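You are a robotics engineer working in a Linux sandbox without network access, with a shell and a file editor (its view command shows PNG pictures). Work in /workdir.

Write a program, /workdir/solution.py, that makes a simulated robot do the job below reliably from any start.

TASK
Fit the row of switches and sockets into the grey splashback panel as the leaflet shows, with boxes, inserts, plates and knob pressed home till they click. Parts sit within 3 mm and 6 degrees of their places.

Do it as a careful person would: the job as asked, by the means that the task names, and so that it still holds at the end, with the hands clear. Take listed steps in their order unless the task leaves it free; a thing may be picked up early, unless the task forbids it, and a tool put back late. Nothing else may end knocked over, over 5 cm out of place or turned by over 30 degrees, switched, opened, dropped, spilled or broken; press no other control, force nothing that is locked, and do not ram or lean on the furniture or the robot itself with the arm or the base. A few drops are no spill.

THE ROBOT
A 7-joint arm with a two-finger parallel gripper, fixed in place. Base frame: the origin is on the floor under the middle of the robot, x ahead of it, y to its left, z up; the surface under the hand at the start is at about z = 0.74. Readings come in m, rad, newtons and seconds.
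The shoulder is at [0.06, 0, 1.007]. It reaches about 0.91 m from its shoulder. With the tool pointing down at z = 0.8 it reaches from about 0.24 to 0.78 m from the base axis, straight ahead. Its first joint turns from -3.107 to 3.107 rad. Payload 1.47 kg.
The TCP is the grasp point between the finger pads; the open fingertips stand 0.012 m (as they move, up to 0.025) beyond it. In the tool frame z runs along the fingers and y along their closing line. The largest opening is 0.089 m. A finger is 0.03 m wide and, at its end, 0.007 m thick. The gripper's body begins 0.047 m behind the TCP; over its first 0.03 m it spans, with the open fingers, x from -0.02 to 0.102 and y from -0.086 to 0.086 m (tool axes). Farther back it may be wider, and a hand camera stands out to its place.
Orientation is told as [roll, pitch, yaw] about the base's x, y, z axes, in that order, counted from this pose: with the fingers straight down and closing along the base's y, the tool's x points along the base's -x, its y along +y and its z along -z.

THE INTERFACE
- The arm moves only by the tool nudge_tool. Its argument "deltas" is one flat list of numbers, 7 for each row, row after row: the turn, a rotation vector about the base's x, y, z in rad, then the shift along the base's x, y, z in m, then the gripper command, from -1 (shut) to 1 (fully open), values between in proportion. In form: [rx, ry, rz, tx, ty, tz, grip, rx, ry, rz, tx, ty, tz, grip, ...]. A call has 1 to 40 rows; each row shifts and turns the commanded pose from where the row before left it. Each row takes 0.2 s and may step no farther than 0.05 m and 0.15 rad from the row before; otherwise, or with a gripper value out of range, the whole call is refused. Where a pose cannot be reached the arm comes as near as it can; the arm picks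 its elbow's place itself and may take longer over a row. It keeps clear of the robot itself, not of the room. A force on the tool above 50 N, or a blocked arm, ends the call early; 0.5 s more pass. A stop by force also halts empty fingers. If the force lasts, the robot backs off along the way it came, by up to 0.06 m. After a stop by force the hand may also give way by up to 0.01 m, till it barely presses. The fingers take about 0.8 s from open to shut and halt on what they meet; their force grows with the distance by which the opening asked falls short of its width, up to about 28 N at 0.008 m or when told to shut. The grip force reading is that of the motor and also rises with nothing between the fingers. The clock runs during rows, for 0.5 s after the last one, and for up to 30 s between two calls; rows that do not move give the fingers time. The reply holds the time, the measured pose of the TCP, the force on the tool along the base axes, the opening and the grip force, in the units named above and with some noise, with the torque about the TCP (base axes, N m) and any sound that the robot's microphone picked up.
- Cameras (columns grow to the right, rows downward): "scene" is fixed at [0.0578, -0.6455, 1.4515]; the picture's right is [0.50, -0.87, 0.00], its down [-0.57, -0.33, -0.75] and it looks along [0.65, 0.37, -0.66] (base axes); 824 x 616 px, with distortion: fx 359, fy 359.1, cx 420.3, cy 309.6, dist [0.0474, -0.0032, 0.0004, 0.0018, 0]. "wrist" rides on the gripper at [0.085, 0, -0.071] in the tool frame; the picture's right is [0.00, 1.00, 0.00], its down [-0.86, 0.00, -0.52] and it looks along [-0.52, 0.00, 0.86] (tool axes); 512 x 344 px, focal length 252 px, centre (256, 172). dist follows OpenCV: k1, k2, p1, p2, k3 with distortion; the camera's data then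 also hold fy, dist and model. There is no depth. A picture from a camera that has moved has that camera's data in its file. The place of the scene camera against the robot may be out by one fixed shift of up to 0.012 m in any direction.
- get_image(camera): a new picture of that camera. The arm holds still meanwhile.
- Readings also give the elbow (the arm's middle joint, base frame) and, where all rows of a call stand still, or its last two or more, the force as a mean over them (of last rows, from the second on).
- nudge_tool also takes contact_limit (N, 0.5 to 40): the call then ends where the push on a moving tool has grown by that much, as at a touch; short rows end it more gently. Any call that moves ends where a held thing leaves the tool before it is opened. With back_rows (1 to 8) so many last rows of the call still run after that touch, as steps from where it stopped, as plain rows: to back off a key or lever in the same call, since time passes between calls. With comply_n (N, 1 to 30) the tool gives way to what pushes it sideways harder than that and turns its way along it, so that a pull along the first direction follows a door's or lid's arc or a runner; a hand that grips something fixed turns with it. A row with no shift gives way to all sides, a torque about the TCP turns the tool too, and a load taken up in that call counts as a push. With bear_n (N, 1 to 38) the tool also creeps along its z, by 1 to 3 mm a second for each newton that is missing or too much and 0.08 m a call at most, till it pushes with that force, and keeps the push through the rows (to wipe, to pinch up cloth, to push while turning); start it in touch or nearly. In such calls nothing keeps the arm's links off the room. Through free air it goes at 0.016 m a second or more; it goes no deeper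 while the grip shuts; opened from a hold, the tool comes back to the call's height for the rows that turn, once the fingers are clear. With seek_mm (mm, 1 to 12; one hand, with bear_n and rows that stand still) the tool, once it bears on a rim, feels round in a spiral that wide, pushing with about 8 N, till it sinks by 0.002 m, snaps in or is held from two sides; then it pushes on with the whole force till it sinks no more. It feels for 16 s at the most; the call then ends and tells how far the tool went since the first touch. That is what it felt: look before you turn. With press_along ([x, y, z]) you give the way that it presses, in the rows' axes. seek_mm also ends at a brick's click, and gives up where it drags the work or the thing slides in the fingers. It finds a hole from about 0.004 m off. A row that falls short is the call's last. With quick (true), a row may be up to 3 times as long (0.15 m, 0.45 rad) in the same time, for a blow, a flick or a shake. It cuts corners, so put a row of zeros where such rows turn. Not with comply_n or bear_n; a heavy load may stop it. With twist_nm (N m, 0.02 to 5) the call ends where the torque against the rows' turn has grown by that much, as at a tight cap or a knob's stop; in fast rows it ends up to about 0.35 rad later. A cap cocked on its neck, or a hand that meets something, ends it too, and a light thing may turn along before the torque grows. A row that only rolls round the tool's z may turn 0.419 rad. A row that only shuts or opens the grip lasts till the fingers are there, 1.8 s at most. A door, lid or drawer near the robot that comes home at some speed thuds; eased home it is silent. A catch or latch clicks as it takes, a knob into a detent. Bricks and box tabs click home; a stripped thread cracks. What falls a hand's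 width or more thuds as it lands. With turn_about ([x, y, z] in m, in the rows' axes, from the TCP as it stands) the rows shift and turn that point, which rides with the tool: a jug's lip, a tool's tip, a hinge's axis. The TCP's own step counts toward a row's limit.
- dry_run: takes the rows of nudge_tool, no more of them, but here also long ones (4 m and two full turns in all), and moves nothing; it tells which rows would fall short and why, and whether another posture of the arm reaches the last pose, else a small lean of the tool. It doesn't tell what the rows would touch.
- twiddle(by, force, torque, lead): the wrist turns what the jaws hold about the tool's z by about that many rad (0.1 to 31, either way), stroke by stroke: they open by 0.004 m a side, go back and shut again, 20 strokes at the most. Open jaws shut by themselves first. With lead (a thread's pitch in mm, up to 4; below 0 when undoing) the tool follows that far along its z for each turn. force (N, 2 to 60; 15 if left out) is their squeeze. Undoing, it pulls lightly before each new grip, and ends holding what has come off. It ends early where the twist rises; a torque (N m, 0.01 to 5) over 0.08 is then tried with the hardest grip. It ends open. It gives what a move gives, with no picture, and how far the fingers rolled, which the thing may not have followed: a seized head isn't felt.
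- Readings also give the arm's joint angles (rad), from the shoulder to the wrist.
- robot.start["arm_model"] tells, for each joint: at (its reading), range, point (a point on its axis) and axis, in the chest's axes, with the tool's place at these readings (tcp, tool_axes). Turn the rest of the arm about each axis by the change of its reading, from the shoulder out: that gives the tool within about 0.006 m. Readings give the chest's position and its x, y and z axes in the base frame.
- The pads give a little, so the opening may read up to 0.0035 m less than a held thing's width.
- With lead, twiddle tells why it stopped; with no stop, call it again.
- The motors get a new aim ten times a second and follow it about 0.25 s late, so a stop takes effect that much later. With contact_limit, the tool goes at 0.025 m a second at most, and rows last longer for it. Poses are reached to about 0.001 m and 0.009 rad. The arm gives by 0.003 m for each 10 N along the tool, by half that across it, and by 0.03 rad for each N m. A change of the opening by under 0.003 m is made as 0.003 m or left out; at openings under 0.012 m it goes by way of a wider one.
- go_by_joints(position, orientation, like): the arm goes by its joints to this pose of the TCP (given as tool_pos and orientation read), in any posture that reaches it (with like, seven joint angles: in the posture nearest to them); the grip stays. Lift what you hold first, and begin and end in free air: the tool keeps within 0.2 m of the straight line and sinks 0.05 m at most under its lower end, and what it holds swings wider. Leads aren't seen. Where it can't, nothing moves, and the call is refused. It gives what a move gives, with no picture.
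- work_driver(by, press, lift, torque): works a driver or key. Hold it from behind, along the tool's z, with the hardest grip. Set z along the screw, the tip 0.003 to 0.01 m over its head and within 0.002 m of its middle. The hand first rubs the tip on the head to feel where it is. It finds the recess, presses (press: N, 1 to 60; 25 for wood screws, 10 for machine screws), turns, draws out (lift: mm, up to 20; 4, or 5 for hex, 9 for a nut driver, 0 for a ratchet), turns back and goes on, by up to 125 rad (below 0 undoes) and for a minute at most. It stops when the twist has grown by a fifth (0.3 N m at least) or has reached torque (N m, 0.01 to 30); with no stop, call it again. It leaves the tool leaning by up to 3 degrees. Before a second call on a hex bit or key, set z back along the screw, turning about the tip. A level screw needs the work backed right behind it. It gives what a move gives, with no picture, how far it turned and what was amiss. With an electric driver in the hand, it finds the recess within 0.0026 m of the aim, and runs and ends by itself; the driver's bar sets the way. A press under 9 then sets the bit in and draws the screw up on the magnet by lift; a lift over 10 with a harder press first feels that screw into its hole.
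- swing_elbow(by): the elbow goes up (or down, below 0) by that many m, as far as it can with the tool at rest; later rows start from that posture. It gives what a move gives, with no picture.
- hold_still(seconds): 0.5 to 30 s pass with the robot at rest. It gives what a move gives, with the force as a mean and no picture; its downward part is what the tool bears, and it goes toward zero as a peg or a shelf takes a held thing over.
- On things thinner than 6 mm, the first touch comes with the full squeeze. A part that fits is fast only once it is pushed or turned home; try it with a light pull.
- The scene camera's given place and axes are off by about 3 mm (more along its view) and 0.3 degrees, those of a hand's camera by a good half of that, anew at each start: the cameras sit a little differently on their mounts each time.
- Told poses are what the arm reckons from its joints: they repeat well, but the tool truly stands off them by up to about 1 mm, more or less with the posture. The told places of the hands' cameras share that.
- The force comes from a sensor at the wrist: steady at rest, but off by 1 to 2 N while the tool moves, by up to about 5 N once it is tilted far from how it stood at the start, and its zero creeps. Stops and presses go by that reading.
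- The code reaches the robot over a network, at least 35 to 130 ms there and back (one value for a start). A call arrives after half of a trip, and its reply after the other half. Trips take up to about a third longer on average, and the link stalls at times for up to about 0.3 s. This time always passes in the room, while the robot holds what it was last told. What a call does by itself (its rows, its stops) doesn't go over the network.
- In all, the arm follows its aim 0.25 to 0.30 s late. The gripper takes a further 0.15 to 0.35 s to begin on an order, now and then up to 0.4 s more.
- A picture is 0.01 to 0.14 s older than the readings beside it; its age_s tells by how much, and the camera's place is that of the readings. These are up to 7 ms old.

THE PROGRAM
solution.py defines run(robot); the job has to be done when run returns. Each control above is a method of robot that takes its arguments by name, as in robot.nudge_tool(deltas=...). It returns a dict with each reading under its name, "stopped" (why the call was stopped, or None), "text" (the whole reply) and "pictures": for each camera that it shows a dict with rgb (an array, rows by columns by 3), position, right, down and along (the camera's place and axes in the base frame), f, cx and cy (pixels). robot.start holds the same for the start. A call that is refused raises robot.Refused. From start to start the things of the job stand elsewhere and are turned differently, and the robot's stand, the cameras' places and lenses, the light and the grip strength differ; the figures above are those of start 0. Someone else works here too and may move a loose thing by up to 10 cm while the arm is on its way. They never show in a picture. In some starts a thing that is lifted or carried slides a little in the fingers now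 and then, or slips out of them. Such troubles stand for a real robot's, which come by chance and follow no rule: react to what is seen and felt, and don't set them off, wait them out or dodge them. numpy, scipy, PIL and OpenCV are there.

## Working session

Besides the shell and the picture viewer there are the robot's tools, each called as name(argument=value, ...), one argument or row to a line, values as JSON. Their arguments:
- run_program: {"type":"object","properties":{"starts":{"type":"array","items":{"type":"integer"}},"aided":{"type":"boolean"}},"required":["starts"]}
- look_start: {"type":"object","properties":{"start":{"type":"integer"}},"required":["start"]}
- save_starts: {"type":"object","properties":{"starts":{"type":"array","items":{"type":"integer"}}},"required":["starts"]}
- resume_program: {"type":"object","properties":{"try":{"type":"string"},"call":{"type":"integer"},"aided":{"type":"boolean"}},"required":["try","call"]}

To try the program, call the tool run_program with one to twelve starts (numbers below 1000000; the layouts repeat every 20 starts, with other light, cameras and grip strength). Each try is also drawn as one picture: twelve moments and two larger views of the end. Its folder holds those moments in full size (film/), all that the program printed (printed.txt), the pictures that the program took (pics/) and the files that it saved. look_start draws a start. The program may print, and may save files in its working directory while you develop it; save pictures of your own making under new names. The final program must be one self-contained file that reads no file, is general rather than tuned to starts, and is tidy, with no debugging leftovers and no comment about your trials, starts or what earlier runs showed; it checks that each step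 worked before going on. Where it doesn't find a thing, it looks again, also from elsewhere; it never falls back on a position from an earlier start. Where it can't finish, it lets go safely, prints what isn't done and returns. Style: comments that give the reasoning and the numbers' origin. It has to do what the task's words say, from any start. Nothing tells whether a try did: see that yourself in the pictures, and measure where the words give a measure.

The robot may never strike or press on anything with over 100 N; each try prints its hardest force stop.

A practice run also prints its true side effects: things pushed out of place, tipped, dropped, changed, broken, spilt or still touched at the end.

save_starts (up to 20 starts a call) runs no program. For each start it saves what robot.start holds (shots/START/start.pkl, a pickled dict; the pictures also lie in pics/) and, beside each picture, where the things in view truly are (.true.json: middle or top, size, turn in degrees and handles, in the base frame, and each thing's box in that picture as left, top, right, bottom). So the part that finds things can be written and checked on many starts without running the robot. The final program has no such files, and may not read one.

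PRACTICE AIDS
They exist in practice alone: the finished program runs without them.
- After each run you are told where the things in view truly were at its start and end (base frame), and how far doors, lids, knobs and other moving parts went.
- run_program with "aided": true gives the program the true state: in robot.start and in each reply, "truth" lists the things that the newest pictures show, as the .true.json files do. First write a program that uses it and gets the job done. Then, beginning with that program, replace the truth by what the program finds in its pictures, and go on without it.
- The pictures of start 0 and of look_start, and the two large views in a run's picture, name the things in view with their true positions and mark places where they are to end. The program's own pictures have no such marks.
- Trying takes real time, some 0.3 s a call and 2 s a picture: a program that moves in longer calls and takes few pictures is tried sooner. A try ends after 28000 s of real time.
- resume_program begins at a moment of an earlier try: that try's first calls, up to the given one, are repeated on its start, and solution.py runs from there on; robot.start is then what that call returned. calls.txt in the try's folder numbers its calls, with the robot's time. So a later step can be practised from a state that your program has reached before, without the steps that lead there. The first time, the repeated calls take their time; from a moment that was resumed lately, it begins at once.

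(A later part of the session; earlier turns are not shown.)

```bash
cd /workdir; cat src/60_fit.py; cat tmp/mk.sh tmp/dev.py tmp/L
```

```text
# ---------------------------------------------------------------------------------------------
# Fitting.
# ---------------------------------------------------------------------------------------------
# The leaflet's steps in order, with each part's place in the row from left to right.
STEPS = [*[(BOX, x) for x in SLOTS], *zip(INSERTS, SLOTS), (FRAME, 0.0), *zip(PLATES, SLOTS),
         (KNOB, SLOTS[1])]


class Fitter(Handler):
    def measure_held(self, goal):
        """Looks at the part in the fingers, in front of the row so that it stands out."""
        arm, kind = self.arm, self.held.kind
        held = Thing(CLOSE_UP.get(kind, kind), self.held.p, self.held.R)
        R = self.fitting_axes(held, goal)
        self.travel(goal.world([0.0, -0.09, 0.1 - kind.fit.seat]) - R @ held.p, R)
        view = self.look()
        view.show_between_fingers()

        def fitted(guess, shifts, turns, reaches):
            freedom = np.r_[np.abs(held.R.T) @ shifts, np.abs(held.R.T) @ turns]
            return view.fit(guess.moved(arm.p, arm.R), freedom, reaches=reaches)

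        # Mostly it sits as it was gripped; else it has slid along the pads or turned between them.
        best = fitted(held, [0.0015, 0.0003, 0.0003], [0.005] * 3, (5, 4, 2.5, 1.5, 1.5))
        enough, pivot = best.match + 0.15, tip_length(arm.opening) * UP
        for slid, pitch in product((0.0, 0.004), (0.0, 0.12, -0.12)):
            if best.match > 0.72:
                break
            guess = Thing(held.kind, held.p + slid * UP - pivot, held.R).moved(pivot, rot([0, pitch, 0]))
            thing = fitted(guess, [0.002, 0.0004, 0.0015], [0.01, 0.04, 0.01], (9, 6, 4, 2.5, 1.5, 1.5))
            if thing.match > max(best.match, enough):
                best = thing
        log('  match', best.match, enough - 0.15)
        if best.match > 0.45:
            self.held = Thing(kind, best.p, best.R).seen_from(arm.p, arm.R)
        return best.match > 0.45

    def lower_in(self, goal):
        """Lowers the held part into its place; tells whether it went in.  The clearances are
        about 0.5 mm, and a push sideways would tip the part or unseat the one below.  So where
        it lands on the rim it is lifted and tried, lightly, at the next spot of a spiral."""
        arm, fit = self.arm, goal.kind.fit
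        R = self.fitting_axes(self.held, goal)
        seated = goal.p - R @ self.held.p
        above = seated + (fit.rim + 0.002 - fit.seat) * UP

        def level():
            return arm.p[2] - seated[2] + fit.seat

        self.travel(above, R)
        arm.settle(above, R)
        for n in range(1, 21):
            # After a touch the arm aims at where it was pushed to: going on follows a chamfer.
            before = np.inf
            while fit.release + 0.001 < level() < before - 0.0007:
                before = level()
                if before > fit.rim - 0.008:
                    arm.feel_down(before - max(fit.release, fit.rim - 0.01), step=0.001)
                else:
                    arm.feel_down(before - fit.release, limit=5.0, step=0.002)
                self.check_hold()
                log('   try', n, (goal.local(self.held.moved(arm.p, arm.R).p) + fit.seat * UP) * 1e3, turn_between(R, arm.R)[2] * 1e3)
            if level() < fit.caught:
                return True
            arm.follow([(at_height(arm.p, above[2]), arm.R),
                        (above + 0.0004 * np.sqrt(n) * unit(2.4 * n), R)], step=0.01)
        arm.rise(0.01)
        return False

    def press_home(self, goal):
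        """Presses on the part's middle, harder step by step, until it has clicked and so has
        anything under it that came loose.  Gives how high it then stands above its seat."""
        arm, fit = self.arm, goal.kind.fit
        wanted = sum(thing.kind is not FRAME for thing in {*self.fitted, goal})
        pad = goal.world([0.0, 0.0, fit.pad])
        clear = goal.p[2] + goal.kind.height + 0.012
        if goal.kind is not BOX:        # in a box the fingertips are on the floor already
            self.let_go()
            arm.rise(max(clear - arm.tip_height, 0.0))
            arm.set_opening(fit.spread)
            arm.follow([(at_height(pad, arm.p[2]), arm.aim[1]),
                        (pad + (0.012 + tip_length(fit.spread)) * UP, arm.aim[1])], step=0.01)
        arm.feel_down(0.017, step=0.001 if self.held else 0.003)
        proud = arm.tip_height - pad[2]
        log('  touch', proud * 1e3)
        # A box that sits askew would be pushed right through its hole.
        if -0.003 < proud < (0.003 if goal.kind is BOX else 0.008):
            proud = arm.press((22.0, 30.0, 38.0), lambda: arm.clicks >= wanted) - pad[2]
        log('  proud', proud * 1e3, arm.clicks, wanted)
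        if self.held:
            self.let_go()
        arm.rise(max(clear - arm.tip_height, 0.0))
        return proud, arm.clicks >= wanted

    def frame_is_down(self, goal):
        """The frame has no catch: it drops over the inserts' metal plates, or else rests 4 mm
        higher on them.  Feels both ends."""
        arm, highest = self.arm, 0.0
        arm.set_opening(0.0)
        for x in (-0.141, 0.141):
            pad = goal.world([x, 0.0, FRAME.height])
            self.travel(pad + (0.016 + tip_length(0.0)) * UP, tool_axes(goal.yaw + np.pi / 2))
            arm.feel_down(0.02)
            highest = max(highest, arm.tip_height - pad[2])
            log('frame end', (arm.tip_height - pad[2]) * 1e3)
        arm.rise(0.015)
        return highest < 0.0014

    def take_back(self, goal, proud):
        """Lifts a part that has not gone home off its place, to start afresh with it."""
        thing = Thing(goal.kind, goal.p + proud * UP, goal.R)
        heading = np.arctan2(self.arm.R[1, 0], self.arm.R[0, 0])
        p, R = self.grip_pose(thing, heading, 0.0, 0.0)
        self.grip(thing, Grasp(p, R, goal.kind.fit.width + 0.009, True, False))
        self.arm.rise(0.02, step=0.004)
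        self.lay_aside()

    def fit_part(self, goal):
        self.fetch(goal)
        for _ in range(2):
            if goal.kind is not BOX:
                self.measure_held(goal)
            if self.lower_in(goal):
                break
        else:
            raise Trouble(f"the {goal.kind.name} does not go in")
        if goal.kind is FRAME:
            self.let_go()
            if not self.frame_is_down(goal):
                raise Missing("the frame is high")
        else:
            proud, clicked = self.press_home(goal)
            if not (abs(proud) < 0.002 and clicked or abs(proud) < 0.0006):
                self.take_back(goal, proud)
                raise Trouble(f"the {goal.kind.name} did not click home")
        self.fitted.append(goal)

    def do_job(self):
        """Gives the names of the parts that could not be fitted."""
        if self.panel is None:
            self.measure_panel()
            self.survey()
        for kind, x in STEPS[len(self.fitted):]:
            goal = Thing(kind, self.panel.world([x, 0.0, kind.fit.seat]), self.panel.R)
            for _ in range(6):
                try:
                    if self.held:
                        self.lay_aside()
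                    self.fit_part(goal)
                    break
                except Missing as trouble:
                    print(trouble)
                    return
                except Dropped as drop:
                    print(drop)
                    self.arm.rise(0.03)
                    self.arm.set_opening(MAX_OPENING)
                    view = self.look_down(azimuth(drop.thing.p), radius(drop.thing.p))
                    self.notice(view, drop.thing.p, 0.2)
                    log('DROP at', self.panel.local(drop.thing.p) * 1e3, _err(drop.thing))
                except Trouble as trouble:
                    print(trouble)
            else:
                return


def run(robot):
    fitter = Fitter(robot)
    try:
        fitter.do_job()
    except Trouble as trouble:
        print(trouble)
    fitter.arm.set_opening(MAX_OPENING)
    fitter.look_down(azimuth(fitter.panel.p), radius(fitter.panel.p))
#!/bin/bash
# usage: mk.sh [-r RUN CALL] [experiment.py ...] -> solution.py = library + harness (+ experiment)
cd /workdir
cat src/[0-8]*.py tmp/dev.py > solution.py
if [ "$1" = "-r" ]; then echo "_RESUME=('$2',$3)" >> solution.py; shift 3; fi
if [ $# -gt 0 ]; then cat "$@" >> solution.py; fi
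python3 -c "import ast;ast.parse(open('/workdir/solution.py').read())"

# ------------------------------------------------------------------ dev harness
import pickle,time,traceback,functools
np.set_printoptions(precision=1,suppress=True,linewidth=200)
_L=open('log.txt','w'); _D={'n':0,'calls':0,'truth':None,'job':None,'t':0}
def _f(x):
    if isinstance(x,(float,np.floating)): return '%.4f'%x
    return str(x)
def log(*a): print('[%d|%.0f]'%(_D['calls'],_D['t']),*map(_f,a),file=_L,flush=True)
_print=print
def print(*a,**k):
    _print(*a,**k)
    if 'file' not in k: log('PRINT',*a)
class _Robot:
    def __init__(s,r): s._r=r; s.start=r.start; s.Refused=r.Refused
    def __getattr__(s,name):
        f=getattr(s._r,name)
        def g(**k):
            r=f(**k); _D['calls']+=1; _D['t']=r.get('t',_D['t'])
            if 'truth' in r: _D['truth']=r['truth']
            st=r.get('stopped')
            if st and 'changed by as much' not in st: log('STOPPED',name,st[:230])
            if r.get('heard') and r['heard']!='snap': log('heard',r['heard'])
            if 'short' in r['text'] and not st: log('TEXT',r['text'].split('chest axes')[-1].split('\n',1)[-1][:400].replace('\n',' / '))
            if name=='get_image':
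                j=_D['job']; _D['n']+=1; a=j.arm; who=[f.name for f in traceback.extract_stack()[:-1] if f.name not in('look','w','look_down')][-1]
                pickle.dump(dict(pic=r['pictures'][k['camera']],truth=r.get('truth'),reply={k:v for k,v in a.reply.items() if k not in('truth','pictures')},tag=who,mount=j.mount,gains=j.gains,panel=j.panel and (j.panel.p,j.panel.R),held=j.held and (j.held.kind.name,j.held.p,j.held.R),fitted=[(t.kind.name,t.p) for t in j.fitted]),open('d_%03d_%s.pkl'%(_D['n'],who),'wb'))
            return r
        return g
def _true(thing):
    key=thing.kind.name.split(); T=[t for t in _D['truth'] or [] if key[0] in t['name'] and key[-1] in t['name']]
    if not T: return None
    return min(T,key=lambda t:np.linalg.norm(t['centre']-thing.p))
def _err(thing):
    t=_true(thing)
    if t is None: return 'no truth'
    e=np.array(t['centre'])-thing.world([0,0,thing.kind.height/2])
    return 'true-est %s yaw %.1f tilt %s'%(_D['job'].panel.R.T@e*1e3,0 if thing.kind.round else np.degrees(wrap(np.radians(t['yaw'])-thing.yaw,2*np.pi/thing.kind.ways)),t['tilt'])
def _after(cls,name,fn):
    f=getattr(cls,name)
    def w(self,*a,**k):
        t0=time.time(); before=self.held if hasattr(self,'held') else None
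        try: r=f(self,*a,**k)
        except Trouble as e: log('TROUBLE in',name,e); raise
        fn(self,r,a,before,time.time()-t0); return r
    setattr(cls,name,w)
def _mp(s,r,a,b,dt):
    log('panel',s.panel.p*1e3,'yaw',s.panel.yaw,'mount',s.mount*1e3,'gains',np.round(s.gains,3)*100,'%.0fs'%dt)
_after(Fitter,'measure_panel',_mp)
def _sv(s,r,a,b,dt):
    log('survey %.0fs'%dt,[(t.kind.name[:5],round(float(t.score),2)) for t in s.loose])
_after(Fitter,'survey',_sv)
def _ap(s,r,a,b,dt):
    if not r: log('approach',a[0].kind.name,'NOT THERE'); return
    t,g=r; c=to_polar(g.p,g.R)
    log('approach #%d'%_D['n'],t.kind.name,'score %.2f'%t.score,_err(t),'r %.2f lean %.2f twist %.2f'%(c[1],np.hypot(c[3],c[4]),c[5]),'open %.0f'%(g.opening*1e3),'upright' if g.upright else 'RELOCATE','%.1fs'%dt)
_after(Fitter,'approach',_ap)
_after(Fitter,'grip',lambda s,r,a,b,dt:log('  grip %.1f'%(s.arm.opening*1e3),'F',s.arm.force,'q',np.array(s.arm.reply['joint angles'])))
def _mh(s,r,a,b,dt):
    t=s.held.moved(s.arm.p,s.arm.R)
    log('  held #%d'%_D['n'],r,'shift',(s.held.p-b.p)*1e3,'turn',turn_between(b.R,s.held.R)*1e3,_err(t),'open %.1f'%(s.arm.opening*1e3))
_after(Fitter,'measure_held',_mh)
def _li(s,r,a,b,dt):
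    t=s.held.moved(s.arm.p,s.arm.R); log('  lower',r,a[0].local(t.p)*1e3,'F',s.arm.force)
_after(Fitter,'lower_in',_li)
_after(Fitter,'press_home',lambda s,r,a,b,dt:log('  pressed',_err(a[0])))
_after(Fitter,'lay_aside',lambda s,r,a,b,dt:log('  laid aside at',s.panel.local(s.loose[-1].p)*1e3))
import io,os
_KINDS={k.name:k for k in [BOX,FRAME,KNOB,PANEL,LEAFLET,*INSERTS,*PLATES]}
def _pack(x):
    if isinstance(x,Thing): return ('THING',x.kind.name,{k:_pack(v) for k,v in x.__dict__.items() if k!='kind'})
    if isinstance(x,list): return [_pack(y) for y in x]
    return x
def _unpack(x):
    if isinstance(x,tuple) and len(x)==3 and isinstance(x[0],str) and x[0]=='THING':
        t=Thing(_KINDS[x[1]],np.zeros(3),np.eye(3)); t.__dict__.update({k:_unpack(v) for k,v in x[2].items()}); return t
    if isinstance(x,list): return [_unpack(y) for y in x]
    return x
def _snap(s,why):
    n=_D['calls']; pickle.dump(({k:_pack(v) for k,v in s.__dict__.items() if k not in('robot','arm')},s.arm.aim,s.arm.grip,s.arm.clicks),open('s_%04d.pkl'%n,'wb')); log('SNAP',n,why)
def _before(cls,name,fn):
    f=getattr(cls,name)
    def w(self,*a,**k): fn(self,a); return f(self,*a,**k)
    setattr(cls,name,w)
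_before(Fitter,'fit_part',lambda s,a:_snap(s,'fit_part '+a[0].kind.name))
_RESUME=None
_init=Fitter.__init__
def _i(s,robot):
    _D['job']=s; _init(s,robot)
    if _RESUME:
        import glob
        st,s.arm.aim,s.arm.grip,*c=pickle.load(open(glob.glob('/workdir/runs/%s*/s_%04d.pkl'%_RESUME)[0],'rb')); s.arm.clicks=c[0] if c else sum(f[1]!='cover frame' for f in st['fitted'])
        s.__dict__.update({k:_unpack(v) for k,v in st.items()}); _D['calls']=_RESUME[1]
Fitter.__init__=_i
_run=run
def run(robot):
    t0=time.time()
    try: _run(_Robot(robot))
    except Exception: log(traceback.format_exc()); raise
    j=_D['job']; bad=[]
    if _D['truth']:
        L=[t for t in _D['truth'] if t['name']=='leaflet']
        if L and j.leaflet: log('leaflet est-true',j.panel.R.T@(j.leaflet.p-L[0]['centre'])*1e3,'yaw',np.degrees(wrap(j.leaflet.yaw-np.radians(L[0]['yaw']),np.pi)))
        for step in [STEPS[8:]]:
            for kind,x in step:
                g=Thing(kind,j.panel.world([x,0,kind.fit.seat]),j.panel.R); t=_true(g); log('final',kind.name,_err(g),t and t['foot_top_z'])
                if t is None or np.linalg.norm(t['centre']-g.world([0,0,kind.height/2]))>0.0026 or t['tilt']>1 or (not kind.round and abs(wrap(np.radians(t['yaw'])-g.yaw,2*np.pi/kind.ways))>.05): bad.append(kind.name)
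    log('RESULT','fitted',len(j.fitted),'bad',bad,'real %.0fs'%(time.time()-t0))
#!/bin/bash
# usage: L [run] [grep] -> log of a run (default: last)
d=$(ls -d /workdir/runs/${1:-}* | tail -1); grep -E "${2:-.}" $d/log.txt | cut -c1-${3:-220}
```

```bash
cd /workdir; cat src/30_vision.py src/35_measure.py; ls runs | tail -20; ls tmp
```

```text
# ---------------------------------------------------------------------------------------------
# Seeing.  Colour only proposes places; a part counts as found where its outline fits the edges.
# ---------------------------------------------------------------------------------------------
BENCH_TINT = np.array([1.13, 1.0, 0.84])    # the bench's colour where the white parts are neutral


def sample(image, uv):
    flat = np.asarray(uv, np.float32).reshape(-1, 2)
    pad = np.zeros((512 - len(flat) % 512, 2), np.float32)  # remap wants a modest 2-D map
    out = cv2.remap(image, np.vstack([flat, pad]).reshape(-1, 512, 2), None, cv2.INTER_LINEAR,
                    borderMode=cv2.BORDER_CONSTANT)
    return out.reshape(-1, *image.shape[2:])[:len(flat)].reshape(np.shape(uv)[:-1] + image.shape[2:])


def bench_colour(rgb):
    """The median of the brownish pixels."""
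    pixels = cv2.GaussianBlur(rgb.astype(np.float32), (0, 0), 1.5)[::3, ::3].reshape(-1, 3) + 1
    warmth = pixels[:, 0] / pixels[:, 2]
    brown = (warmth > 1.17) & (warmth < 1.8) & (pixels[:, 1] > 30) & (pixels[:, 1] > pixels[:, 2])
    return np.median(pixels[brown] if brown.sum() > 200 else pixels, axis=0)


def screened(points, eye, screen):
    """Which of the points a thing hides from an eye above it."""
    rise = (screen.p[2] + screen.kind.height - points[..., 2]) / (eye[2] - points[..., 2])
    return (rise > 0) & np.any([screen.distance(points + (share * rise)[..., None] * (eye - points))
                                < 0.001 for share in (0.33, 0.66, 0.98)], axis=0)


class View:
    """A picture of the hand camera, with the camera's pose and the fingers masked out."""

    def __init__(self, picture, tool, opening, gains=1.0, mount=np.zeros(6)):
        self.picture = picture
        self.f = picture["f"]
        self.centre = np.array([picture["cx"], picture["cy"]]) - 0.5    # counted to pixel middles
        self.set_mount(mount)
        rgb = picture["rgb"].astype(np.float32) * np.float32(gains)
        self.rgb = cv2.GaussianBlur(rgb / np.float32(bench_colour(rgb)[1]), (0, 0), 0.7)
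        self.level = cv2.GaussianBlur(self.rgb.mean(2), (0, 0), 3) + 0.15
        self.channels = cv2.split(cv2.GaussianBlur(self.rgb, (0, 0), 1.0) + 0.03)
        self.mixes = {}
        self.tool, self.opening, self.between_fingers = tool, opening, False
        clear = np.zeros(rgb.shape[:2], np.uint8)
        clear[3:-3, 3:-3] = 1
        half, tip = opening / 2, tip_length(opening)
        pad = [(half, tip), (half + 0.007, tip), (half, tip - 0.04), (half + 0.015, tip - 0.04)]
        link = [(half - 0.002, tip - 0.038), (half + 0.015, tip - 0.038), (half + 0.04, -0.055),
                (max(half - 0.02, 0), -0.055)]
        for side in (-1, 1):
            for profile in (pad, link):
                corners = np.array([(x, side * y, z) for y, z in profile for x in (-0.015, 0.015)])
                uv = self.project(tool[0] + corners @ tool[1].T)
                cv2.fillConvexPoly(clear, cv2.convexHull(np.round(uv).astype(np.int32)), 0)
        self.clear = cv2.erode(clear, np.ones((7, 7), np.uint8)).astype(np.float32)

    def show_between_fingers(self):
        """For a held part: the camera looks between the pads, so they hide nothing there."""
        self.between_fingers = True

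    def set_mount(self, mount):
        """Corrects the told pose by a shift and a turn in the camera's own axes."""
        axes = np.array([self.picture[k] for k in ("right", "down", "along")]).T
        self.at = self.picture["position"] + axes @ mount[:3]
        self.axes = axes @ rot(mount[3:])

    def project(self, points):
        q = (points - self.at) @ self.axes
        return self.centre + self.f * q[..., :2] / np.maximum(q[..., 2:], 1e-3)

    def slopes(self, points):
        """Pixels moved per metre of each point's shift: an array (..., 2, 3)."""
        q = (points - self.at) @ self.axes
        depth = np.maximum(q[..., 2], 1e-3)[..., None, None]
        return self.f / depth * (self.axes.T[:2] - q[..., :2, None] / depth * self.axes.T[2])

    def sees(self, points, screens=()):
        seen = sample(self.clear, self.project(points)) > 0.9
        if self.between_fingers:
            q = (points - self.tool[0]) @ self.tool[1]
            seen |= (np.abs(q[..., 1]) < self.opening / 2 + 0.002) & (np.abs(q[..., 0]) < 0.03)
        for screen in screens:
            seen &= ~screened(points, self.at, screen)
        return seen

    def mix(self, weights):
        """A colour mix and its gradient, the latter relative to the brightness thereabouts."""
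        if weights not in self.mixes:
            image = self.rgb @ np.float32(weights)
            soft = cv2.GaussianBlur(image, (0, 0), 0.9)
            gradient = np.dstack([cv2.Sobel(soft, -1, 1, 0), cv2.Sobel(soft, -1, 0, 1)])
            self.mixes[weights] = image, gradient / (8 * self.level[..., None])
        return self.mixes[weights]

    def colour_class(self, name):
        """1 where a pixel has that colour.  The bounds lie about midway between the classes."""
        r, g, b = self.channels
        neutral = (b > 0.87 * r) & (b < 1.2 * r)
        found = {"orange": (r > 1.9 * g) & (b < 0.72 * g + 0.03),
                 "red": (r > 1.6 * g) & (b > 0.75 * g),
                 "blue": (b > 1.8 * r) & (b > 1.3 * g),
                 "green": (g > 1.35 * r) & (g > 1.15 * b),
                 "black": neutral & (g < 0.85),
                 "white": neutral & (g > 0.9),
                 "slate": (b > 1.12 * r) & (b < 1.7 * r)}[name]
        return found * self.clear

    def rim(self, thing, outline):
        """The outline as seen from here.  A wall that faces the camera shows its foot and, if it
        looks wide enough, its top; any other only its top.  Gives these points, their numbers
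        on the outline and their outward normals in the picture."""
        tops, feet = thing.world(outline.tops), thing.world(outline.feet)
        normals = outline.normals @ thing.R.T
        sight = self.at - tops
        facing = np.sum(normals * sight, 1)
        slopes = self.slopes(tops)
        along = np.einsum("nij,nj->ni", slopes, np.cross(thing.R[:, 2], normals))
        across = along[:, ::-1] * [1, -1] / np.linalg.norm(along, axis=1)[:, None]
        across *= np.sign(np.einsum("ni,nij,nj->n", across, slopes, normals))[:, None]
        width = np.einsum("ni,nij,nj->n", across, slopes, feet - tops)
        show_top, show_foot = (facing < 0) | (width > 3), facing > 0
        if outline.hole and np.isscalar(outline.half):      # at its sides the near rim hides it
            show_foot = facing > 0.5 * np.linalg.norm(sight[:, :2], axis=1)
        numbers = np.r_[np.flatnonzero(show_top), np.flatnonzero(show_foot)]
        return np.vstack([tops[show_top], feet[show_foot]]), numbers, across[numbers]

    def edges(self, thing, reach, screens=()):
        """For each visible outline point: the point, the pixels it moves outward per metre, the
        way to the nearest strong edge (within about `reach` pixels), that edge's strength and
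        the point's number."""
        found = [(np.zeros((0, 3)), np.zeros((0, 3)), np.zeros(0), np.zeros(0), np.zeros(0))]
        steps = np.arange(-reach - 1.5, reach + 1.6, 0.5)
        for i, outline in enumerate(thing.kind.outlines):
            points, numbers, across = self.rim(thing, outline)
            keep = self.sees(points, screens)
            if not keep.any():
                continue
            points, across = points[keep], across[keep]
            uv = self.project(points)
            grid = uv[:, None] + steps[None, :, None] * across[:, None]
            side = across[:, None, ::-1] * [1, -1]
            profile = sum(sample(self.mix(outline.mix)[0], grid + s * side) for s in (-1, 0, 1)) / 3
            drop = (profile[:, :-2] - profile[:, 2:]) / sample(self.level, uv)[:, None]
            inner = drop[:, 1:-1]
            peaks = (inner >= drop[:, :-2]) & (inner >= drop[:, 2:])
            k = np.argmax(inner * peaks * np.exp(-0.5 * (steps[2:-2] / reach) ** 2), axis=1)
            rows = np.arange(len(k))
            before, best, after = (drop[rows, k + j] for j in range(3))
            shift = 0.5 * (before - after) / np.minimum(before - 2 * best + after, -1e-6)
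            found.append((points, np.einsum("ni,nij->nj", across, self.slopes(points)),
                          steps[2:-2][k] + 0.5 * np.clip(shift, -1, 1), best * peaks[rows, k],
                          1000 * i + numbers[keep]))
        return [np.concatenate(column) for column in zip(*found)]

    def fit(self, thing, freedom=None, screens=(), reaches=(4, 3, 2, 1.5, 1.5)):
        """Moves the thing onto the edges.  `freedom` is how far it may plausibly be off along
        and about its own axes; by default it lies flat at its height."""
        if freedom is None:
            freedom = (0.01, 0.01, 0, 0, 0, 0 if thing.kind.round else 0.2)
        freedom, moved = np.array(freedom), np.zeros(6)
        for reach in reaches:
            points, slopes, gaps, strengths, numbers = self.edges(thing, reach, screens)
            A = np.c_[slopes @ thing.R, np.cross(points - thing.p, slopes) @ thing.R] * freedom
            step = robust_step(A, gaps, strengths, reach, moved)
            moved += step
            thing.p = thing.p + thing.R @ (freedom * step)[:3]
            thing.R = thing.R @ rot((freedom * step)[3:])
        good = (np.abs(gaps - A @ step) < 0.9) & (strengths > 0.025)
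        thing.visible = len(set(numbers)) / sum(len(o.tops) for o in thing.kind.outlines)
        thing.match = (len(set(numbers[good])) / max(len(set(numbers)), 1)
                       * min(thing.visible / 0.6, 1))
        return thing

    def likeness(self, thing, screens=()):
        """How well the thing's top shows its marks (a correlation), or else its plain colour."""
        face, top = thing.kind.face, thing.kind.outlines[0]
        if face is None:
            inside = (top.tops - top.middle) * [0.8, 0.8, 1]
            if np.max(top.half) > 0.1:
                inside = top.tops - 0.006 * top.normals
            points = thing.world(inside)
            points = points[self.sees(points, screens)]
            shown = sample(self.colour_class(thing.kind.colour), self.project(points))
            return shown.mean() if len(points) > 4 else 0.0
        points = thing.world(face.points)
        seen = self.sees(points, screens)
        if face.pattern[seen].sum() < 0.7 * face.pattern.sum():
            return 0.0
        uv = self.project(points[seen])
        both = np.c_[sample(self.mix(face.mix)[0], uv) / sample(self.level, uv).mean(),
                     face.pattern[seen]]
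        shading = np.c_[face.points[seen, :2], np.ones(len(uv))]
        shown, pattern = (both - shading @ np.linalg.lstsq(shading, both, rcond=None)[0]).T
        return shown @ pattern / np.sqrt((shown @ shown + len(uv) * 0.01 ** 2) * (pattern @ pattern))

    def place_near(self, kind, p, yaws, span, screens=()):
        """The best pose of a flat-lying part within `span` of p, by the gradient on its outline."""
        cell = max(1.3 * np.linalg.norm(p - self.at) / self.f, span / 14)
        shifts = ground_grid((0, 0), span, cell, 0.0).reshape(-1, 3)
        best, best_score = None, -np.inf
        for yaw in yaws:
            thing, score = Thing(kind, p, rot_z(yaw)), 0.0
            for outline in kind.outlines:
                points, _, across = self.rim(thing, outline)
                uv = self.project(points + shifts[:, None])
                gradient = sample(self.mix(outline.mix)[1], uv)
                drop = -np.sum(gradient * across, -1)
                vote = drop * np.abs(drop) / (np.sum(gradient ** 2, -1) + 0.03 ** 2)
                score = score + (vote * sample(self.clear, uv)) @ self.sees(points, screens)
            if score.max() > best_score:
                best, best_score = Thing(kind, p + shifts[score.argmax()], thing.R), score.max()
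        return best

    def proposals(self, kind, centre, span, z, yaws):
        """Poses round `centre` where a patch of the kind's colour and shape lies, best first."""
        shape = kind.outlines[0]
        cell = np.clip(np.max(shape.half) / 8, 0.002, 0.005)
        ground = ground_grid(centre, span, cell, z)
        uv = self.project(ground + shape.top * UP)
        patch, seen = sample(self.colour_class(kind.colour), uv), sample(self.clear, uv)
        around = ground_grid((0, 0), np.linalg.norm(shape.half) + 0.025, cell, 0.0)
        scores = []
        for yaw in yaws:
            gap = np.max([o.distance(around @ rot_z(yaw)) for o in kind.outlines
                          if o is shape or o.hole], axis=0)
            inside, outside = np.float32(gap < 0), np.float32((gap > 0.007) & (gap < 0.018))
            scores.append(cv2.filter2D(patch, -1, inside)
                          / np.maximum(cv2.filter2D(seen, -1, inside), 0.7 * inside.sum())
                          - 0.7 * cv2.filter2D(patch, -1, outside / outside.sum()))
        score = cv2.GaussianBlur(np.max(scores, 0), (0, 0), 1)
        peaks = (score > 0.3) & (score >= cv2.dilate(score, np.ones((11, 11), np.uint8)))
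        best = np.argsort(-score[peaks])[:16]
        return zip(ground[peaks][best], yaws[np.argmax(scores, 0)[peaks][best]])

    def find(self, kinds, centre, span, z, screens=()):
        """The parts of these kinds, which share an outline, that lie flat at height z round
        `centre`, best first."""
        shape = kinds[-1]
        step = 0.01 / np.max(shape.half)
        yaws = np.zeros(1) if shape.round else np.arange(0, shape.repeats, step)
        tries = [0.0] if shape.round else step * np.linspace(-1, 1, 9)
        things = []
        for p, yaw in self.proposals(shape, centre, span, z, yaws):
            rough = self.fit(self.place_near(shape, p, yaw + tries, 0.012, screens), screens=screens)
            if rough.match < 0.3:
                continue
            options = [Thing(kind, rough.p, rough.R @ rot_z(quarter * np.pi / 2)) for kind in kinds
                       for quarter in range(4 // kind.ways if kind.face else 1)]
            thing = self.fit(max(options, key=lambda t: self.likeness(t, screens)), screens=screens)
            thing.likeness = self.likeness(thing, screens)
            if thing.match > 0.4 and thing.likeness > 0.3:
                things.append(thing)
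        things.sort(key=lambda t: -t.match)
        return [t for i, t in enumerate(things) if all(u.distance(t.p) > 0 for u in things[:i])]


def edge_weights(gaps, strengths, reach):
    """One over the variance (0.4 pixels each) for clear edges, less for faint and stray ones."""
    return np.clip(strengths / 0.05, 0, 1) ** 2 / 0.4 ** 2 / (1 + (gaps / (0.35 * reach)) ** 2) ** 2


def robust_step(A, gaps, strengths, reach, so_far):
    """Reweighted least squares, for unknowns scaled to a spread of one about their start."""
    step = np.zeros(len(so_far))
    for _ in range(4):
        weighted = A.T * edge_weights(gaps - A @ step, strengths, reach)
        step = np.linalg.solve(weighted @ A + np.eye(len(step)), weighted @ gaps - so_far)
    return step


def find_panel(view):
    """The panel, with its x to the right as seen from the robot, or None."""
    for panel in view.find([PANEL], view.at, 0.45, TABLE):
        if panel.match > 0.55:
            if panel.local(SHOULDER)[1] > 0:
                panel.R = rot_z(np.pi) @ panel.R
            return panel
    return None


def find_leaflet(view, panel):
    """The leaflet behind the panel, or None.  It is where the picture is white just inside the
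    sheet's foot and sides, and not just outside them."""
    white = cv2.GaussianBlur(view.colour_class("white"), (0, 0), 2)
    edge = np.array([(x, 0.0, 0.0) for x in np.linspace(-0.19, 0.19, 20)]
                    + [(x, y, 0.0) for x in (-0.21, 0.21) for y in np.linspace(0.02, 0.12, 5)])
    inward = np.where(edge[:, 1:2] == 0, [0.0, 0.008, 0.0], edge * [-0.06, 0.0, 0.0])
    feet = panel.world([(x, y, 0.0) for x in np.arange(-0.25, 0.25, 0.01)
                        for y in np.arange(0.11, 0.34, 0.004)])
    best, best_score = None, 0.4
    for yaw in panel.yaw + np.arange(-0.3, 0.31, 0.025):
        R = rot_z(yaw) @ rot([LEAFLET_SLOPE, 0.0, 0.0])
        inside, outside = (sample(white, view.project(feet[:, None] + (edge + way * inward) @ R.T))
                           for way in (1, -1))
        score = (inside * (1 - outside)).mean(1)
        if score.max() > best_score:
            best, best_score = Thing(LEAFLET, feet[score.argmax()] + 0.15 * R[:, 1], R), score.max()
    return best


def calibrate(views, panel):
    """Fits the panel's place and the camera's mount to several views at once; gives the mount.
    The spreads are the told ones: 2 mm and 3 mrad for the mount, a little more for each pose.
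    The last two unknowns take up the widening of the board's and the holes' edges by blur."""
    spread = np.r_[0.01, 0.01, 0.05, [0.002] * 3, [0.003] * 3,
                   np.tile([0.0003] * 3 + [0.0007] * 3, len(views)), 0.3, 0.5]
    total = np.zeros(len(spread))
    for reach in (4, 3, 2, 1.5, 1.5):
        rows, gaps, strengths = [], [], []
        for i, view in enumerate(views):
            own = slice(9 + 6 * i, 15 + 6 * i)
            view.set_mount(total[3:9] + total[own])
            points, slopes, gap, strength, _ = view.edges(panel, reach)
            in_hole = np.abs(panel.local(points)[:, :2] / PANEL.half).max(1) < 0.9
            A = np.zeros((len(gap), len(spread)))
            A[:, :3] = np.c_[slopes[:, :2], np.cross(points - panel.p, slopes)[:, 2]]
            A[:, 3:9] = A[:, own] = -np.c_[slopes @ view.axes,
                                           np.cross(points - view.at, slopes) @ view.axes]
            A[:, -2:] = np.c_[~in_hole, in_hole]
            rows.append(A * spread)
            gaps.append(gap - A[:, -2:] @ total[-2:])
            strengths.append(np.minimum(strength, 0.028))   # neighbouring points share errors
        step = spread * robust_step(np.vstack(rows), np.concatenate(gaps),
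                                    np.concatenate(strengths), reach, total / spread)
        total += step
        panel.p, panel.R = panel.p + at_height(step, 0.0), rot_z(step[2]) @ panel.R
    return total[3:9]


021_start104
021_start116
022_start112
023_start116
024_start121
024_start122
024_start123
024_start124
024_start125
024_start126
025_start126
026_start126
027_start124
028_start124
029_start124
030_start124
031_start121
031_start122
031_start123
031_start126
L
a.png
b.png
cal.pkl
collect.py
data.py
dev.py
e1.py
e2.py
e3.py
ex.py
exlib.py
handfit.py
kin.py
lib0.py
m0.png
m1.png
m2.png
m3.png
m4.png
mk.sh
mont.py
q1.py
q2.py
q3.py
q4.py
q5.py
q6.py
q7.py
show.py
t1.py
t10.py
t11.py
t2.py
t3.py
t4.py
t5.py
t6.py
t7.py
t8.py
t9.py
t_util.py
truth.py
```

```bash
cd /workdir; tmp/L 031_start121 . 200 | sed -n '1,400p' | awk 'NR>=95' | cut -c1-170 | head -150
```

```text
[207|390] SNAP 207 fit_part green insert
[212|395] approach #30 green insert score 1.00 true-est [ 0.5  0.1 -0.1] yaw -0.3 tilt 0 r 0.63 lean 0.00 twist 0.75 open 58 upright 4.3s
[216|403]   grip 42.0 F [-0.5 -0.5  0.1] q [-0.1  0.8  0.2  1.5 -0.1  0.9 -0.7]
[218|407]   match 0.9054 0.9054
[218|407]   held #31 True shift [-0.5  0.  -0. ] turn [-0.8  7.3  1.7] true-est [ 0.1  0.2 -0. ] yaw 0.2 tilt 0 open 42.0
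[224|416]    try 1 [-0.1 -0.4 48.8] -3.0688
[225|418]    try 1 [-0.1 -0.  36.3] -3.0688
[225|418]   lower True [-0.1 -0.   1.3] F [-0.3 -0.8 -0.7]
[231|427]   touch 1.4020
[232|428]     bear 22.0000 0.8122 [-4.  -2.7 22. ]
[233|430]     bear 30.0000 0.8112 [-7.3 -4.7 31.9]
[234|431]   proud -0.1001 8 8
[235|432] RESYNC [-1.6 -0.5 -3.7] [-0.  -4.2  0. ] [-0.2 -0.7 -0.1] {}
[235|432]   pressed true-est [ 0.7 -0.1 -0.1] yaw 0.0 tilt 0
[235|432] SNAP 235 fit_part cover frame
[238|436] approach #32 cover frame score 0.97 true-est [-0.3 -0.4 -0.1] yaw -0.0 tilt 0 r 0.41 lean 0.00 twist 0.18 open 31 upright 5.3s
[242|446]   grip 15.3 F [-0.7 -0.4  0.5] q [ 0.2  0.2  0.3  2.5 -0.1  0.5 -0.1]
[244|448]   match 0.8881 0.8881
[244|448]   held #33 True shift [-0.3 -0.2  0. ] turn [ 0.3 -2.7  1.6] true-est [ 0.  -0.6  0.3] yaw -0.1 tilt 0 open 15.3
[247|454]    try 1 [ 0.1  0.  65.4] 3.0505
[247|454]   lower True [0.1 0.  8.4] F [-0.5 -0.3 -0.2]
[252|462] frame end 0.1004
[254|467] frame end 0.2000
[255|468] SNAP 255 fit_part rocker plate
[258|473] approach #34 rocker plate score 1.00 true-est [ 0.3 -0.   0.3] yaw 0.1 tilt 0 r 0.71 lean 0.00 twist 1.46 open 71 upright 3.2s
[262|481]   grip 54.5 F [-0.5 -0.3  0.2] q [ 0.2  1.2  0.4  0.8 -0.4  1.2 -1.3]
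[264|487]   match 0.7692 0.7692
[264|487]   held #35 True shift [-0.5  0.1 -0.5] turn [ 3.1 -4.7 -0.5] true-est [0.1 0.5 0.5] yaw -0.0 tilt 0 open 54.5
[270|495]    try 1 [-0.  -0.3 65.9] 0.7324
[270|495]   lower True [-0.  -0.3  1.9] F [-0.6 -0.7 -0.4]
[276|504]   touch 1.5020
[277|505]     bear 22.0000 0.8184 [-3.9 -3.5 21.4]
[278|507]     bear 30.0000 0.8177 [-6.4 -8.3 33.4]
[279|508]   proud -0.1979 9 9
[280|509] RESYNC [-0.4 -0.5 -2.5] [ 5.7 -1.4 -1. ] [-0.3 -0.5  0.1] {}
[280|509]   pressed true-est [ 0.2 -0.2  0.3] yaw 0.0 tilt 0
[280|509] SNAP 280 fit_part dimmer plate
[283|515] approach #36 dimmer plate score 1.00 true-est [ 0.2 -0.6 -0.4] yaw 0.5 tilt 0 r 0.67 lean 0.00 twist 0.02 open 71 upright 3.4s
[287|523]   grip 54.7 F [-0.5 -0.3  0.3] q [ 0.8  1.   0.5  1.2 -0.4  1.1  0.2]
[289|528]   match 0.8654 0.8654
[289|528]   held #37 True shift [-0.8 -0.2  0.3] turn [ 0.1 -1.1 -4.9] true-est [ 0.3  0.  -0.3] yaw -0.1 tilt 0 open 54.7
[295|537]    try 1 [-0.4  0.3 70. ] -6.4432
[296|538]    try 1 [-0.3  0.2 69.8] -6.4411
[298|543]    try 2 [ 0.2 -0.1 70.5] 3.5693
[299|544]    try 2 [ 0.1  0.2 65.1] 3.5693
[299|544]   lower True [0.1 0.2 1.1] F [-0.3 -0.4 -0.3]
[305|552]   touch 1.5760
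[306|554]     bear 22.0000 0.8178 [-2.9 -2.9 22.1]
[307|556]     bear 30.0000 0.8161 [-6.  -4.4 30.5]
[308|557]   proud -0.5376 10 10
[309|558] STOPPED nudge_tool stopped in row 1: the held thing left the tool; the commanded pose is now the measured one
[309|558]   pressed true-est [-0.1 -0.2 -0.4] yaw 0.0 tilt 0
[309|558] SNAP 309 fit_part socket plate
[312|564] approach #38 socket plate score 1.00 true-est [0.  1.3 0.2] yaw -0.2 tilt 0 r 0.84 lean 0.98 twist 0.62 open 71 RELOCATE 4.0s
[316|572]   grip 58.4 F [-0.2 -0.1 -0.1] q [-0.3  1.5  0.9  0.8  0.   0.4 -1.2]
[320|580]   laid aside at [367.8   0.6   0. ]
[323|586] approach #39 socket plate score 1.00 true-est [0.7 0.  0.2] yaw 0.4 tilt 0 r 0.69 lean 0.00 twist -0.81 open 71 upright 3.7s
[327|595]   grip 54.5 F [-0.4 -0.3 -0.1] q [ 0.1  1.  -0.   1.1  0.   1.1  0.8]
[329|600]   match 0.8269 0.8269
[329|600]   held #40 True shift [ 0.1 -0.3  0.3] turn [ 1.3  4.6 -0.3] true-est [0.4 0.5 0.5] yaw 0.1 tilt 0 open 54.5
[333|606]    try 1 [ 0.2  0.2 69.7] -0.9876
[334|608]    try 1 [ 0.2  0.2 69.7] -0.9876
[336|611]    try 2 [-0.2  0.2 69.6] -0.9882
[337|612]    try 2 [-0.1  0.3 69.6] -0.9882
[339|616]    try 3 [ 0.4 -0.  69.4] 0.9769
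[340|618]    try 3 [ 0.1 -0.  69.4] 2.9769
[342|621]    try 4 [ 0.2  0.1 69.4] 2.9769
[343|622]    try 4 [ 0.2  0.2 69.4] 2.9736
[345|626]    try 5 [-0.3 -0.5 69.4] -5.9393
[346|628]    try 5 [-0.3 -0.5 69.4] -5.9596
[348|631]    try 6 [ 0.3 -0.  69.7] 3.9335
[349|632]    try 6 [ 0.2  0.  69.7] 3.9335
[351|636]    try 7 [-0.1  0.2 69.6] -2.9985
[352|637]    try 7 [-0.1  0.3 69.5] -3.9985
[354|640]    try 8 [ 0.  -0.6 69.4] 6.0101
[355|642]    try 8 [ 0.2 -0.7 69.4] 5.0101
[357|645]    try 9 [ 0.1  0.1 69.6] -0.9576
[358|646]    try 9 [-0.   0.1 69.6] -0.9576
[360|650]    try 10 [-0.3 -0.3 69.6] 1.0424
[361|651]    try 10 [-0.1 -0.  69.6] 1.0168
[363|654]    try 11 [ 0.3  0.1 69.7] -1.0348
[364|656]    try 11 [ 0.4  0.1 69.7] -1.0348
[366|659]    try 12 [-0.2  0.1 69.6] 0.9652
[367|661]    try 12 [-0.1  0.1 69.6] 0.9652
[369|664]    try 13 [-0.3 -0.5 69.3] -0.9777
[370|666]    try 13 [-0.3 -0.5 69.3] -2.9732
[372|669]    try 14 [ 0.3  0.2 69.8] -1.0009
[373|670]    try 14 [ 0.3  0.2 69.8] -1.0009
[375|673]    try 15 [-0.4  0.  69.4] -1.0197
[376|675]    try 15 [-0.4  0.  69.3] -1.0197
[378|678]    try 16 [ 0.3 -0.1 69.5] 1.0630
[379|680]    try 16 [ 0.3 -0.4 69.5] 1.0573
[381|683]    try 17 [-0.   0.2 69.7] 0.9719
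[382|684]    try 17 [ 0.1  0.2 69.7] 0.9719
[384|687]    try 18 [-0.4  0.  69.5] 2.9915
[385|689]    try 18 [-0.5  0.  69.5] 2.9719
[387|692]    try 19 [ 0.3 -0.2 69.5] 1.0478
[388|694]    try 19 [ 0.2 -0.2 69.4] 3.0201
[390|696]    try 20 [-0.4  0.7 73.7] -4.9799
[392|698]   lower False [ 0.4 -1.8 18. ] F [-0.2 -0.4 -0.9]
[394|700]   match 0.8654 0.3654
[394|700]   held #41 True shift [-0.6  0.1  4.4] turn [ -4.5 -35.   -2.8] true-est [0.  1.  0.3] yaw -0.2 tilt 2 open 54.5
[400|709]    try 1 [ 0.2 -0.4 64.6] 1.7510
[400|709]   lower True [ 0.2 -0.4  0.6] F [-1.1 -0.9  0. ]
[406|717]   touch 1.7062
[407|718]     bear 22.0000 0.8197 [-5.2 -4.4 22.8]
[408|720]   proud 0.3075 11 11
[409|720] RESYNC [-1.4 -0.3 -2.7] [0. 0. 0.] [-0.5 -0.7 -0.4] {}
[409|720]   pressed true-est [0.3 0.5 0.2] yaw 0.0 tilt 0
[409|720] SNAP 409 fit_part aerial plate
[412|727] approach #42 aerial plate score 1.00 true-est [ 0.5 -0.1  0.2] yaw 0.3 tilt 0 r 0.71 lean 0.00 twist -1.12 open 71 upright 3.2s
[416|735]   grip 54.5 F [-0.6 -0.7 -0.5] q [ 1.2  1.2  0.2  0.8 -0.2  1.2  1.2]
[418|743]   match 0.8462 0.8462
[418|743]   held #43 True shift [ 0.2 -0.3  0.3] turn [ 1.1  3.4 -1.5] true-est [0.1 0.5 0. ] yaw -0.1 tilt 0 open 54.5
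[424|751]    try 1 [ 0.4  0.4 66.3] 2.0962
[424|751]   lower True [0.4 0.4 2.3] F [-0.5 -0.8 -0.4]
[430|759]   touch 1.5004
[431|761]     bear 22.0000 0.8204 [-4.5 -2.7 21.8]
[432|762]     bear 30.0000 0.8194 [-8.2 -4.9 33. ]
[433|763]   proud 0.0006 12 12
[434|764] RESYNC [-1.1 -0.4 -4. ] [ 2.8 -4.2  0. ] [-0.7 -0.6 -0.5] {}
[434|764]   pressed true-est [ 0.7 -0.1  0.2] yaw 0.0 tilt 0
[434|764] SNAP 434 fit_part knob
[437|770] approach #44 knob score 0.94 true-est [-0.5 -0.2 -0.6] yaw 0.0 tilt 0 r 0.70 lean 0.00 twist 0.00 open 48 upright 3.5s
[441|778]   grip 30.8 F [-0.2 -0.6 -0.1] q [-0.2  1.1 -0.   1.   0.   1.1 -0. ]
[443|785]   match 0.8125 0.8125
[443|785]   held #45 True shift [-0.5 -0.3  0.3] turn [0.7 4.5 0. ] true-est [ 0.  -0.   0.4] yaw 0.0 tilt 0 open 30.8
[446|791]    try 1 [ 0.1 -0.1 78.5] 5.6337
[446|791]   lower True [ 0.1 -0.1  1.5] F [-0.4 -0.7 -0.3]
[452|800]   touch 1.4013
[453|801]     bear 22.0000 0.8328 [-4.7 -4.  23.4]
[454|803]     bear 30.0000 0.8316 [-6.8 -5.1 31.7]
[455|804]   proud -0.2999 13 13
[456|805] RESYNC [-1.1 -1.2 -3.1] [ 5.  -4.9 -0. ] [-0.4 -0.7 -0.5] {}
[456|805]   pressed true-est [-0.1 -0.2 -0.6] yaw 0.0 tilt 0
[459|809] leaflet est-true [ -6.6 -18.9  -3.1] yaw -1.0119
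[459|809] final cover frame true-est [ 0.5  0.5 -0.1] yaw 0.0 tilt 0 [0.797, 0.809]
[459|809] final rocker plate true-est [ 0.2 -0.2  0.3] yaw 0.0 tilt 0 [0.804, 0.819]
[459|809] final dimmer plate true-est [-0.1 -0.2 -0.4] yaw 0.0 tilt 0 [0.804, 0.816]
[459|809] final socket plate true-est [0.3 0.5 0.2] yaw 0.0 tilt 0 [0.804, 0.819]
[459|809] final aerial plate true-est [ 0.7 -0.1  0.2] yaw 0.0 tilt 0 [0.804, 0.819]
[459|809] final knob true-est [-0.1 -0.2 -0.6] yaw 0.0 tilt 0 [0.817, 0.832]
[459|809] RESULT fitted 14 bad [] real 592s
```

```bash
cd /workdir; cat tmp/e1.py; tmp/L 031_start123 "try|SNAP|held|lower" 150 | sed -n '/rocker/,/dimmer/p'; tmp/L 031_start126 . 200 | tail -25
```

```text
def run(robot):
    j=Fitter(_Robot(robot)); arm=j.arm
    goal=Thing(BOX,j.panel.world([SLOTS[1],0,BOX.fit.seat]),j.panel.R)
    t=min(j.candidates(BOX)[:3],key=lambda t:radius(t.p))
    t,g=j.approach(t,goal)
    arm.set_opening(0.026)
    j.travel(t.p+(0.05+tip_length(0.03))*UP,g.R)
    def st(tag,look=True):
        if look: j.look()
        b=j.held.moved(arm.p,arm.R) if j.held else t
        log(tag,'foot',goal.local(b.p)*1e3,'tip',(arm.tip_height-b.p[2])*1e3,'open',arm.opening*1e3,'F',arm.force,_err(b),arm.reply['stopped'] and 'STOP')
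    arm.feel_down(0.052); st('in')
    for o in (0.030,0.034,0.038,0.042):
        arm.set_opening(o); st('open %.3f'%o)
    arm.feel_down(0.004,limit=6,step=0.001); st('floor')
    j.held=t.seen_from(arm.p,arm.R); j.held.p[:2]=0; j.check_hold=lambda:None
    arm.rise(0.03,step=0.005); st('lifted')
    R=tool_axes(j.panel.yaw+np.pi/2)
    seated=goal.p-R@j.held.p; above=seated+0.0393*UP
    j.travel(above,R); st('above')
    for d in [(0,0),(0,1),(0,-1),(0,2),(2,0),(0,-2),(-2,0),(1.5,1.5),(0,3),(3,0)]:
        arm.settle(above+j.panel.R@np.r_[d,0]*1e-3,R)
        arm.feel_down(0.016,limit=4,step=0.001); st('down %s'%(d,))
        arm.line(at_height(arm.p,above[2]),R,step=0.005); st('   up')
    arm.settle(above,R)
    arm.feel_down(0.042,limit=5,step=0.002); st('seat')
    arm.press((22,30,38),lambda:arm.clicks>=2); st('pressed')
    arm.set_opening(0.026); arm.rise(0.06); st('released')
[242|454] SNAP 242 fit_part rocker plate
[251|476]   held #33 True shift [0.4 0.  0.3] turn [-1.2  1.8 -6.2] true-est [ 0.6 -0.7  0.5] yaw -0.5 tilt 0 open 54.7
[257|484]    try 1 [-0.3  0.2 69.3] -2.0580
[258|485]    try 1 [ 0.1 -0.1 69.1] -2.0578
[260|488]    try 2 [-0.6  0.1 69.2] -2.0580
[261|490]    try 2 [-0.6  0.1 69.2] -2.0580
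[263|493]    try 3 [ 0.4 -0.4 68.9] -2.0578
[264|495]    try 3 [ 0.5 -0.5 68.9] -2.0578
[266|498]    try 4 [-0.3  0.2 69.1] -2.0580
[267|499]    try 4 [-0.3  0.1 69.1] -2.0580
[269|503]    try 5 [-0.1  0.  69.1] 5.9422
[270|504]    try 5 [-0.1 -0.  69.1] 5.9422
[272|507]    try 6 [ 0.2  0.2 69.9] -2.0577
[273|509]    try 6 [ 0.1 -0.1 69.4] -2.0577
[275|512]    try 7 [-0.7  0.2 69.4] -2.0577
[276|513]    try 7 [-0.7  0.2 69.2] -2.0577
[278|517]    try 8 [ 0.2 -0.6 69.1] -2.0577
[279|518]    try 8 [ 0.2 -0.6 69.1] -2.0577
[281|521]    try 9 [ 1.2  1.3 70.7] 5.9425
[282|522]    try 9 [ 1.2  1.3 70.7] 5.9425
[284|526]    try 10 [-0.6 -0.5 68.9] -2.0641
[285|527]    try 10 [-0.6 -0.9 68.9] -2.0641
[287|531]    try 11 [ 0.3 -0.3 65.7] -2.0536
[287|531]   lower True [ 0.3 -0.3  1.7] F [ 0.3  0.4 -0.4]
[297|545] SNAP 297 fit_part dimmer plate
[211|397]    try 1 [-0.3  0.  36.5] 1.9467
[211|397]   lower True [-0.3  0.   1.5] F [-0.6  0.2 -0.2]
[217|405]   touch 1.6025
[218|407]     bear 22.0000 0.8114 [-6.2 -2.8 23.3]
[219|408]   proud 0.0999 8 8
[220|409] RESYNC [-0.9 -0.3 -2.5] [ 0.7 -3.5 -1. ] [-0.4  0.7  0.1] {}
[220|409]   pressed true-est [-0.4 -0.2 -0.1] yaw 0.3 tilt 0
[220|409] SNAP 220 fit_part cover frame
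[225|417] approach #31 cover frame score 0.97 true-est [-0.8 -0.4 -0.1] yaw 0.1 tilt 0 r 0.41 lean 0.00 twist 0.11 open 31 upright 10.4s
[229|427]   grip 15.2 F [-1.1  0.4  0.3] q [ 0.2  0.2  0.4  2.5 -0.1  0.5 -0. ]
[231|429]   match 0.8519 0.8519
[231|429]   held #32 True shift [ 0.1 -0.2 -0.1] turn [-1.9 -4.8 -1.1] true-est [-1.  -0.9  0.1] yaw 0.2 tilt 0 open 15.2
[235|435]    try 1 [-0.1  0.3 66. ] 1.9718
[235|435]   lower True [-0.1  0.3  9. ] F [-0.9  0.3 -0.3]
[240|443] frame end 3.7998
[242|448] frame end 3.2998
[243|449] PRINT the frame is high
[246|453] leaflet est-true [  0.6 -21.7  -3.1] yaw 0.1113
[246|453] final cover frame true-est [-1.4 -0.7 -0.1] yaw 0.3 tilt 0 [0.797, 0.809]
[246|453] final rocker plate true-est [518.4  85.4 -63.7] yaw -59.7 tilt 0 [0.74, 0.755]
[246|453] final dimmer plate true-est [-188.2   56.2  -64.4] yaw 15.3 tilt 0 [0.74, 0.752]
[246|453] final socket plate true-est [237.8  96.  -63.8] yaw -8.7 tilt 0 [0.74, 0.755]
[246|453] final aerial plate true-est [-385.4  -67.8  -63.8] yaw 50.3 tilt 0 [0.74, 0.755]
[246|453] final knob true-est [532.3 -84.6 -77.6] yaw 0.0 tilt 0 [0.74, 0.755]
[246|453] RESULT fitted 8 bad ['rocker plate', 'dimmer plate', 'socket plate', 'aerial plate', 'knob'] real 307s
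```

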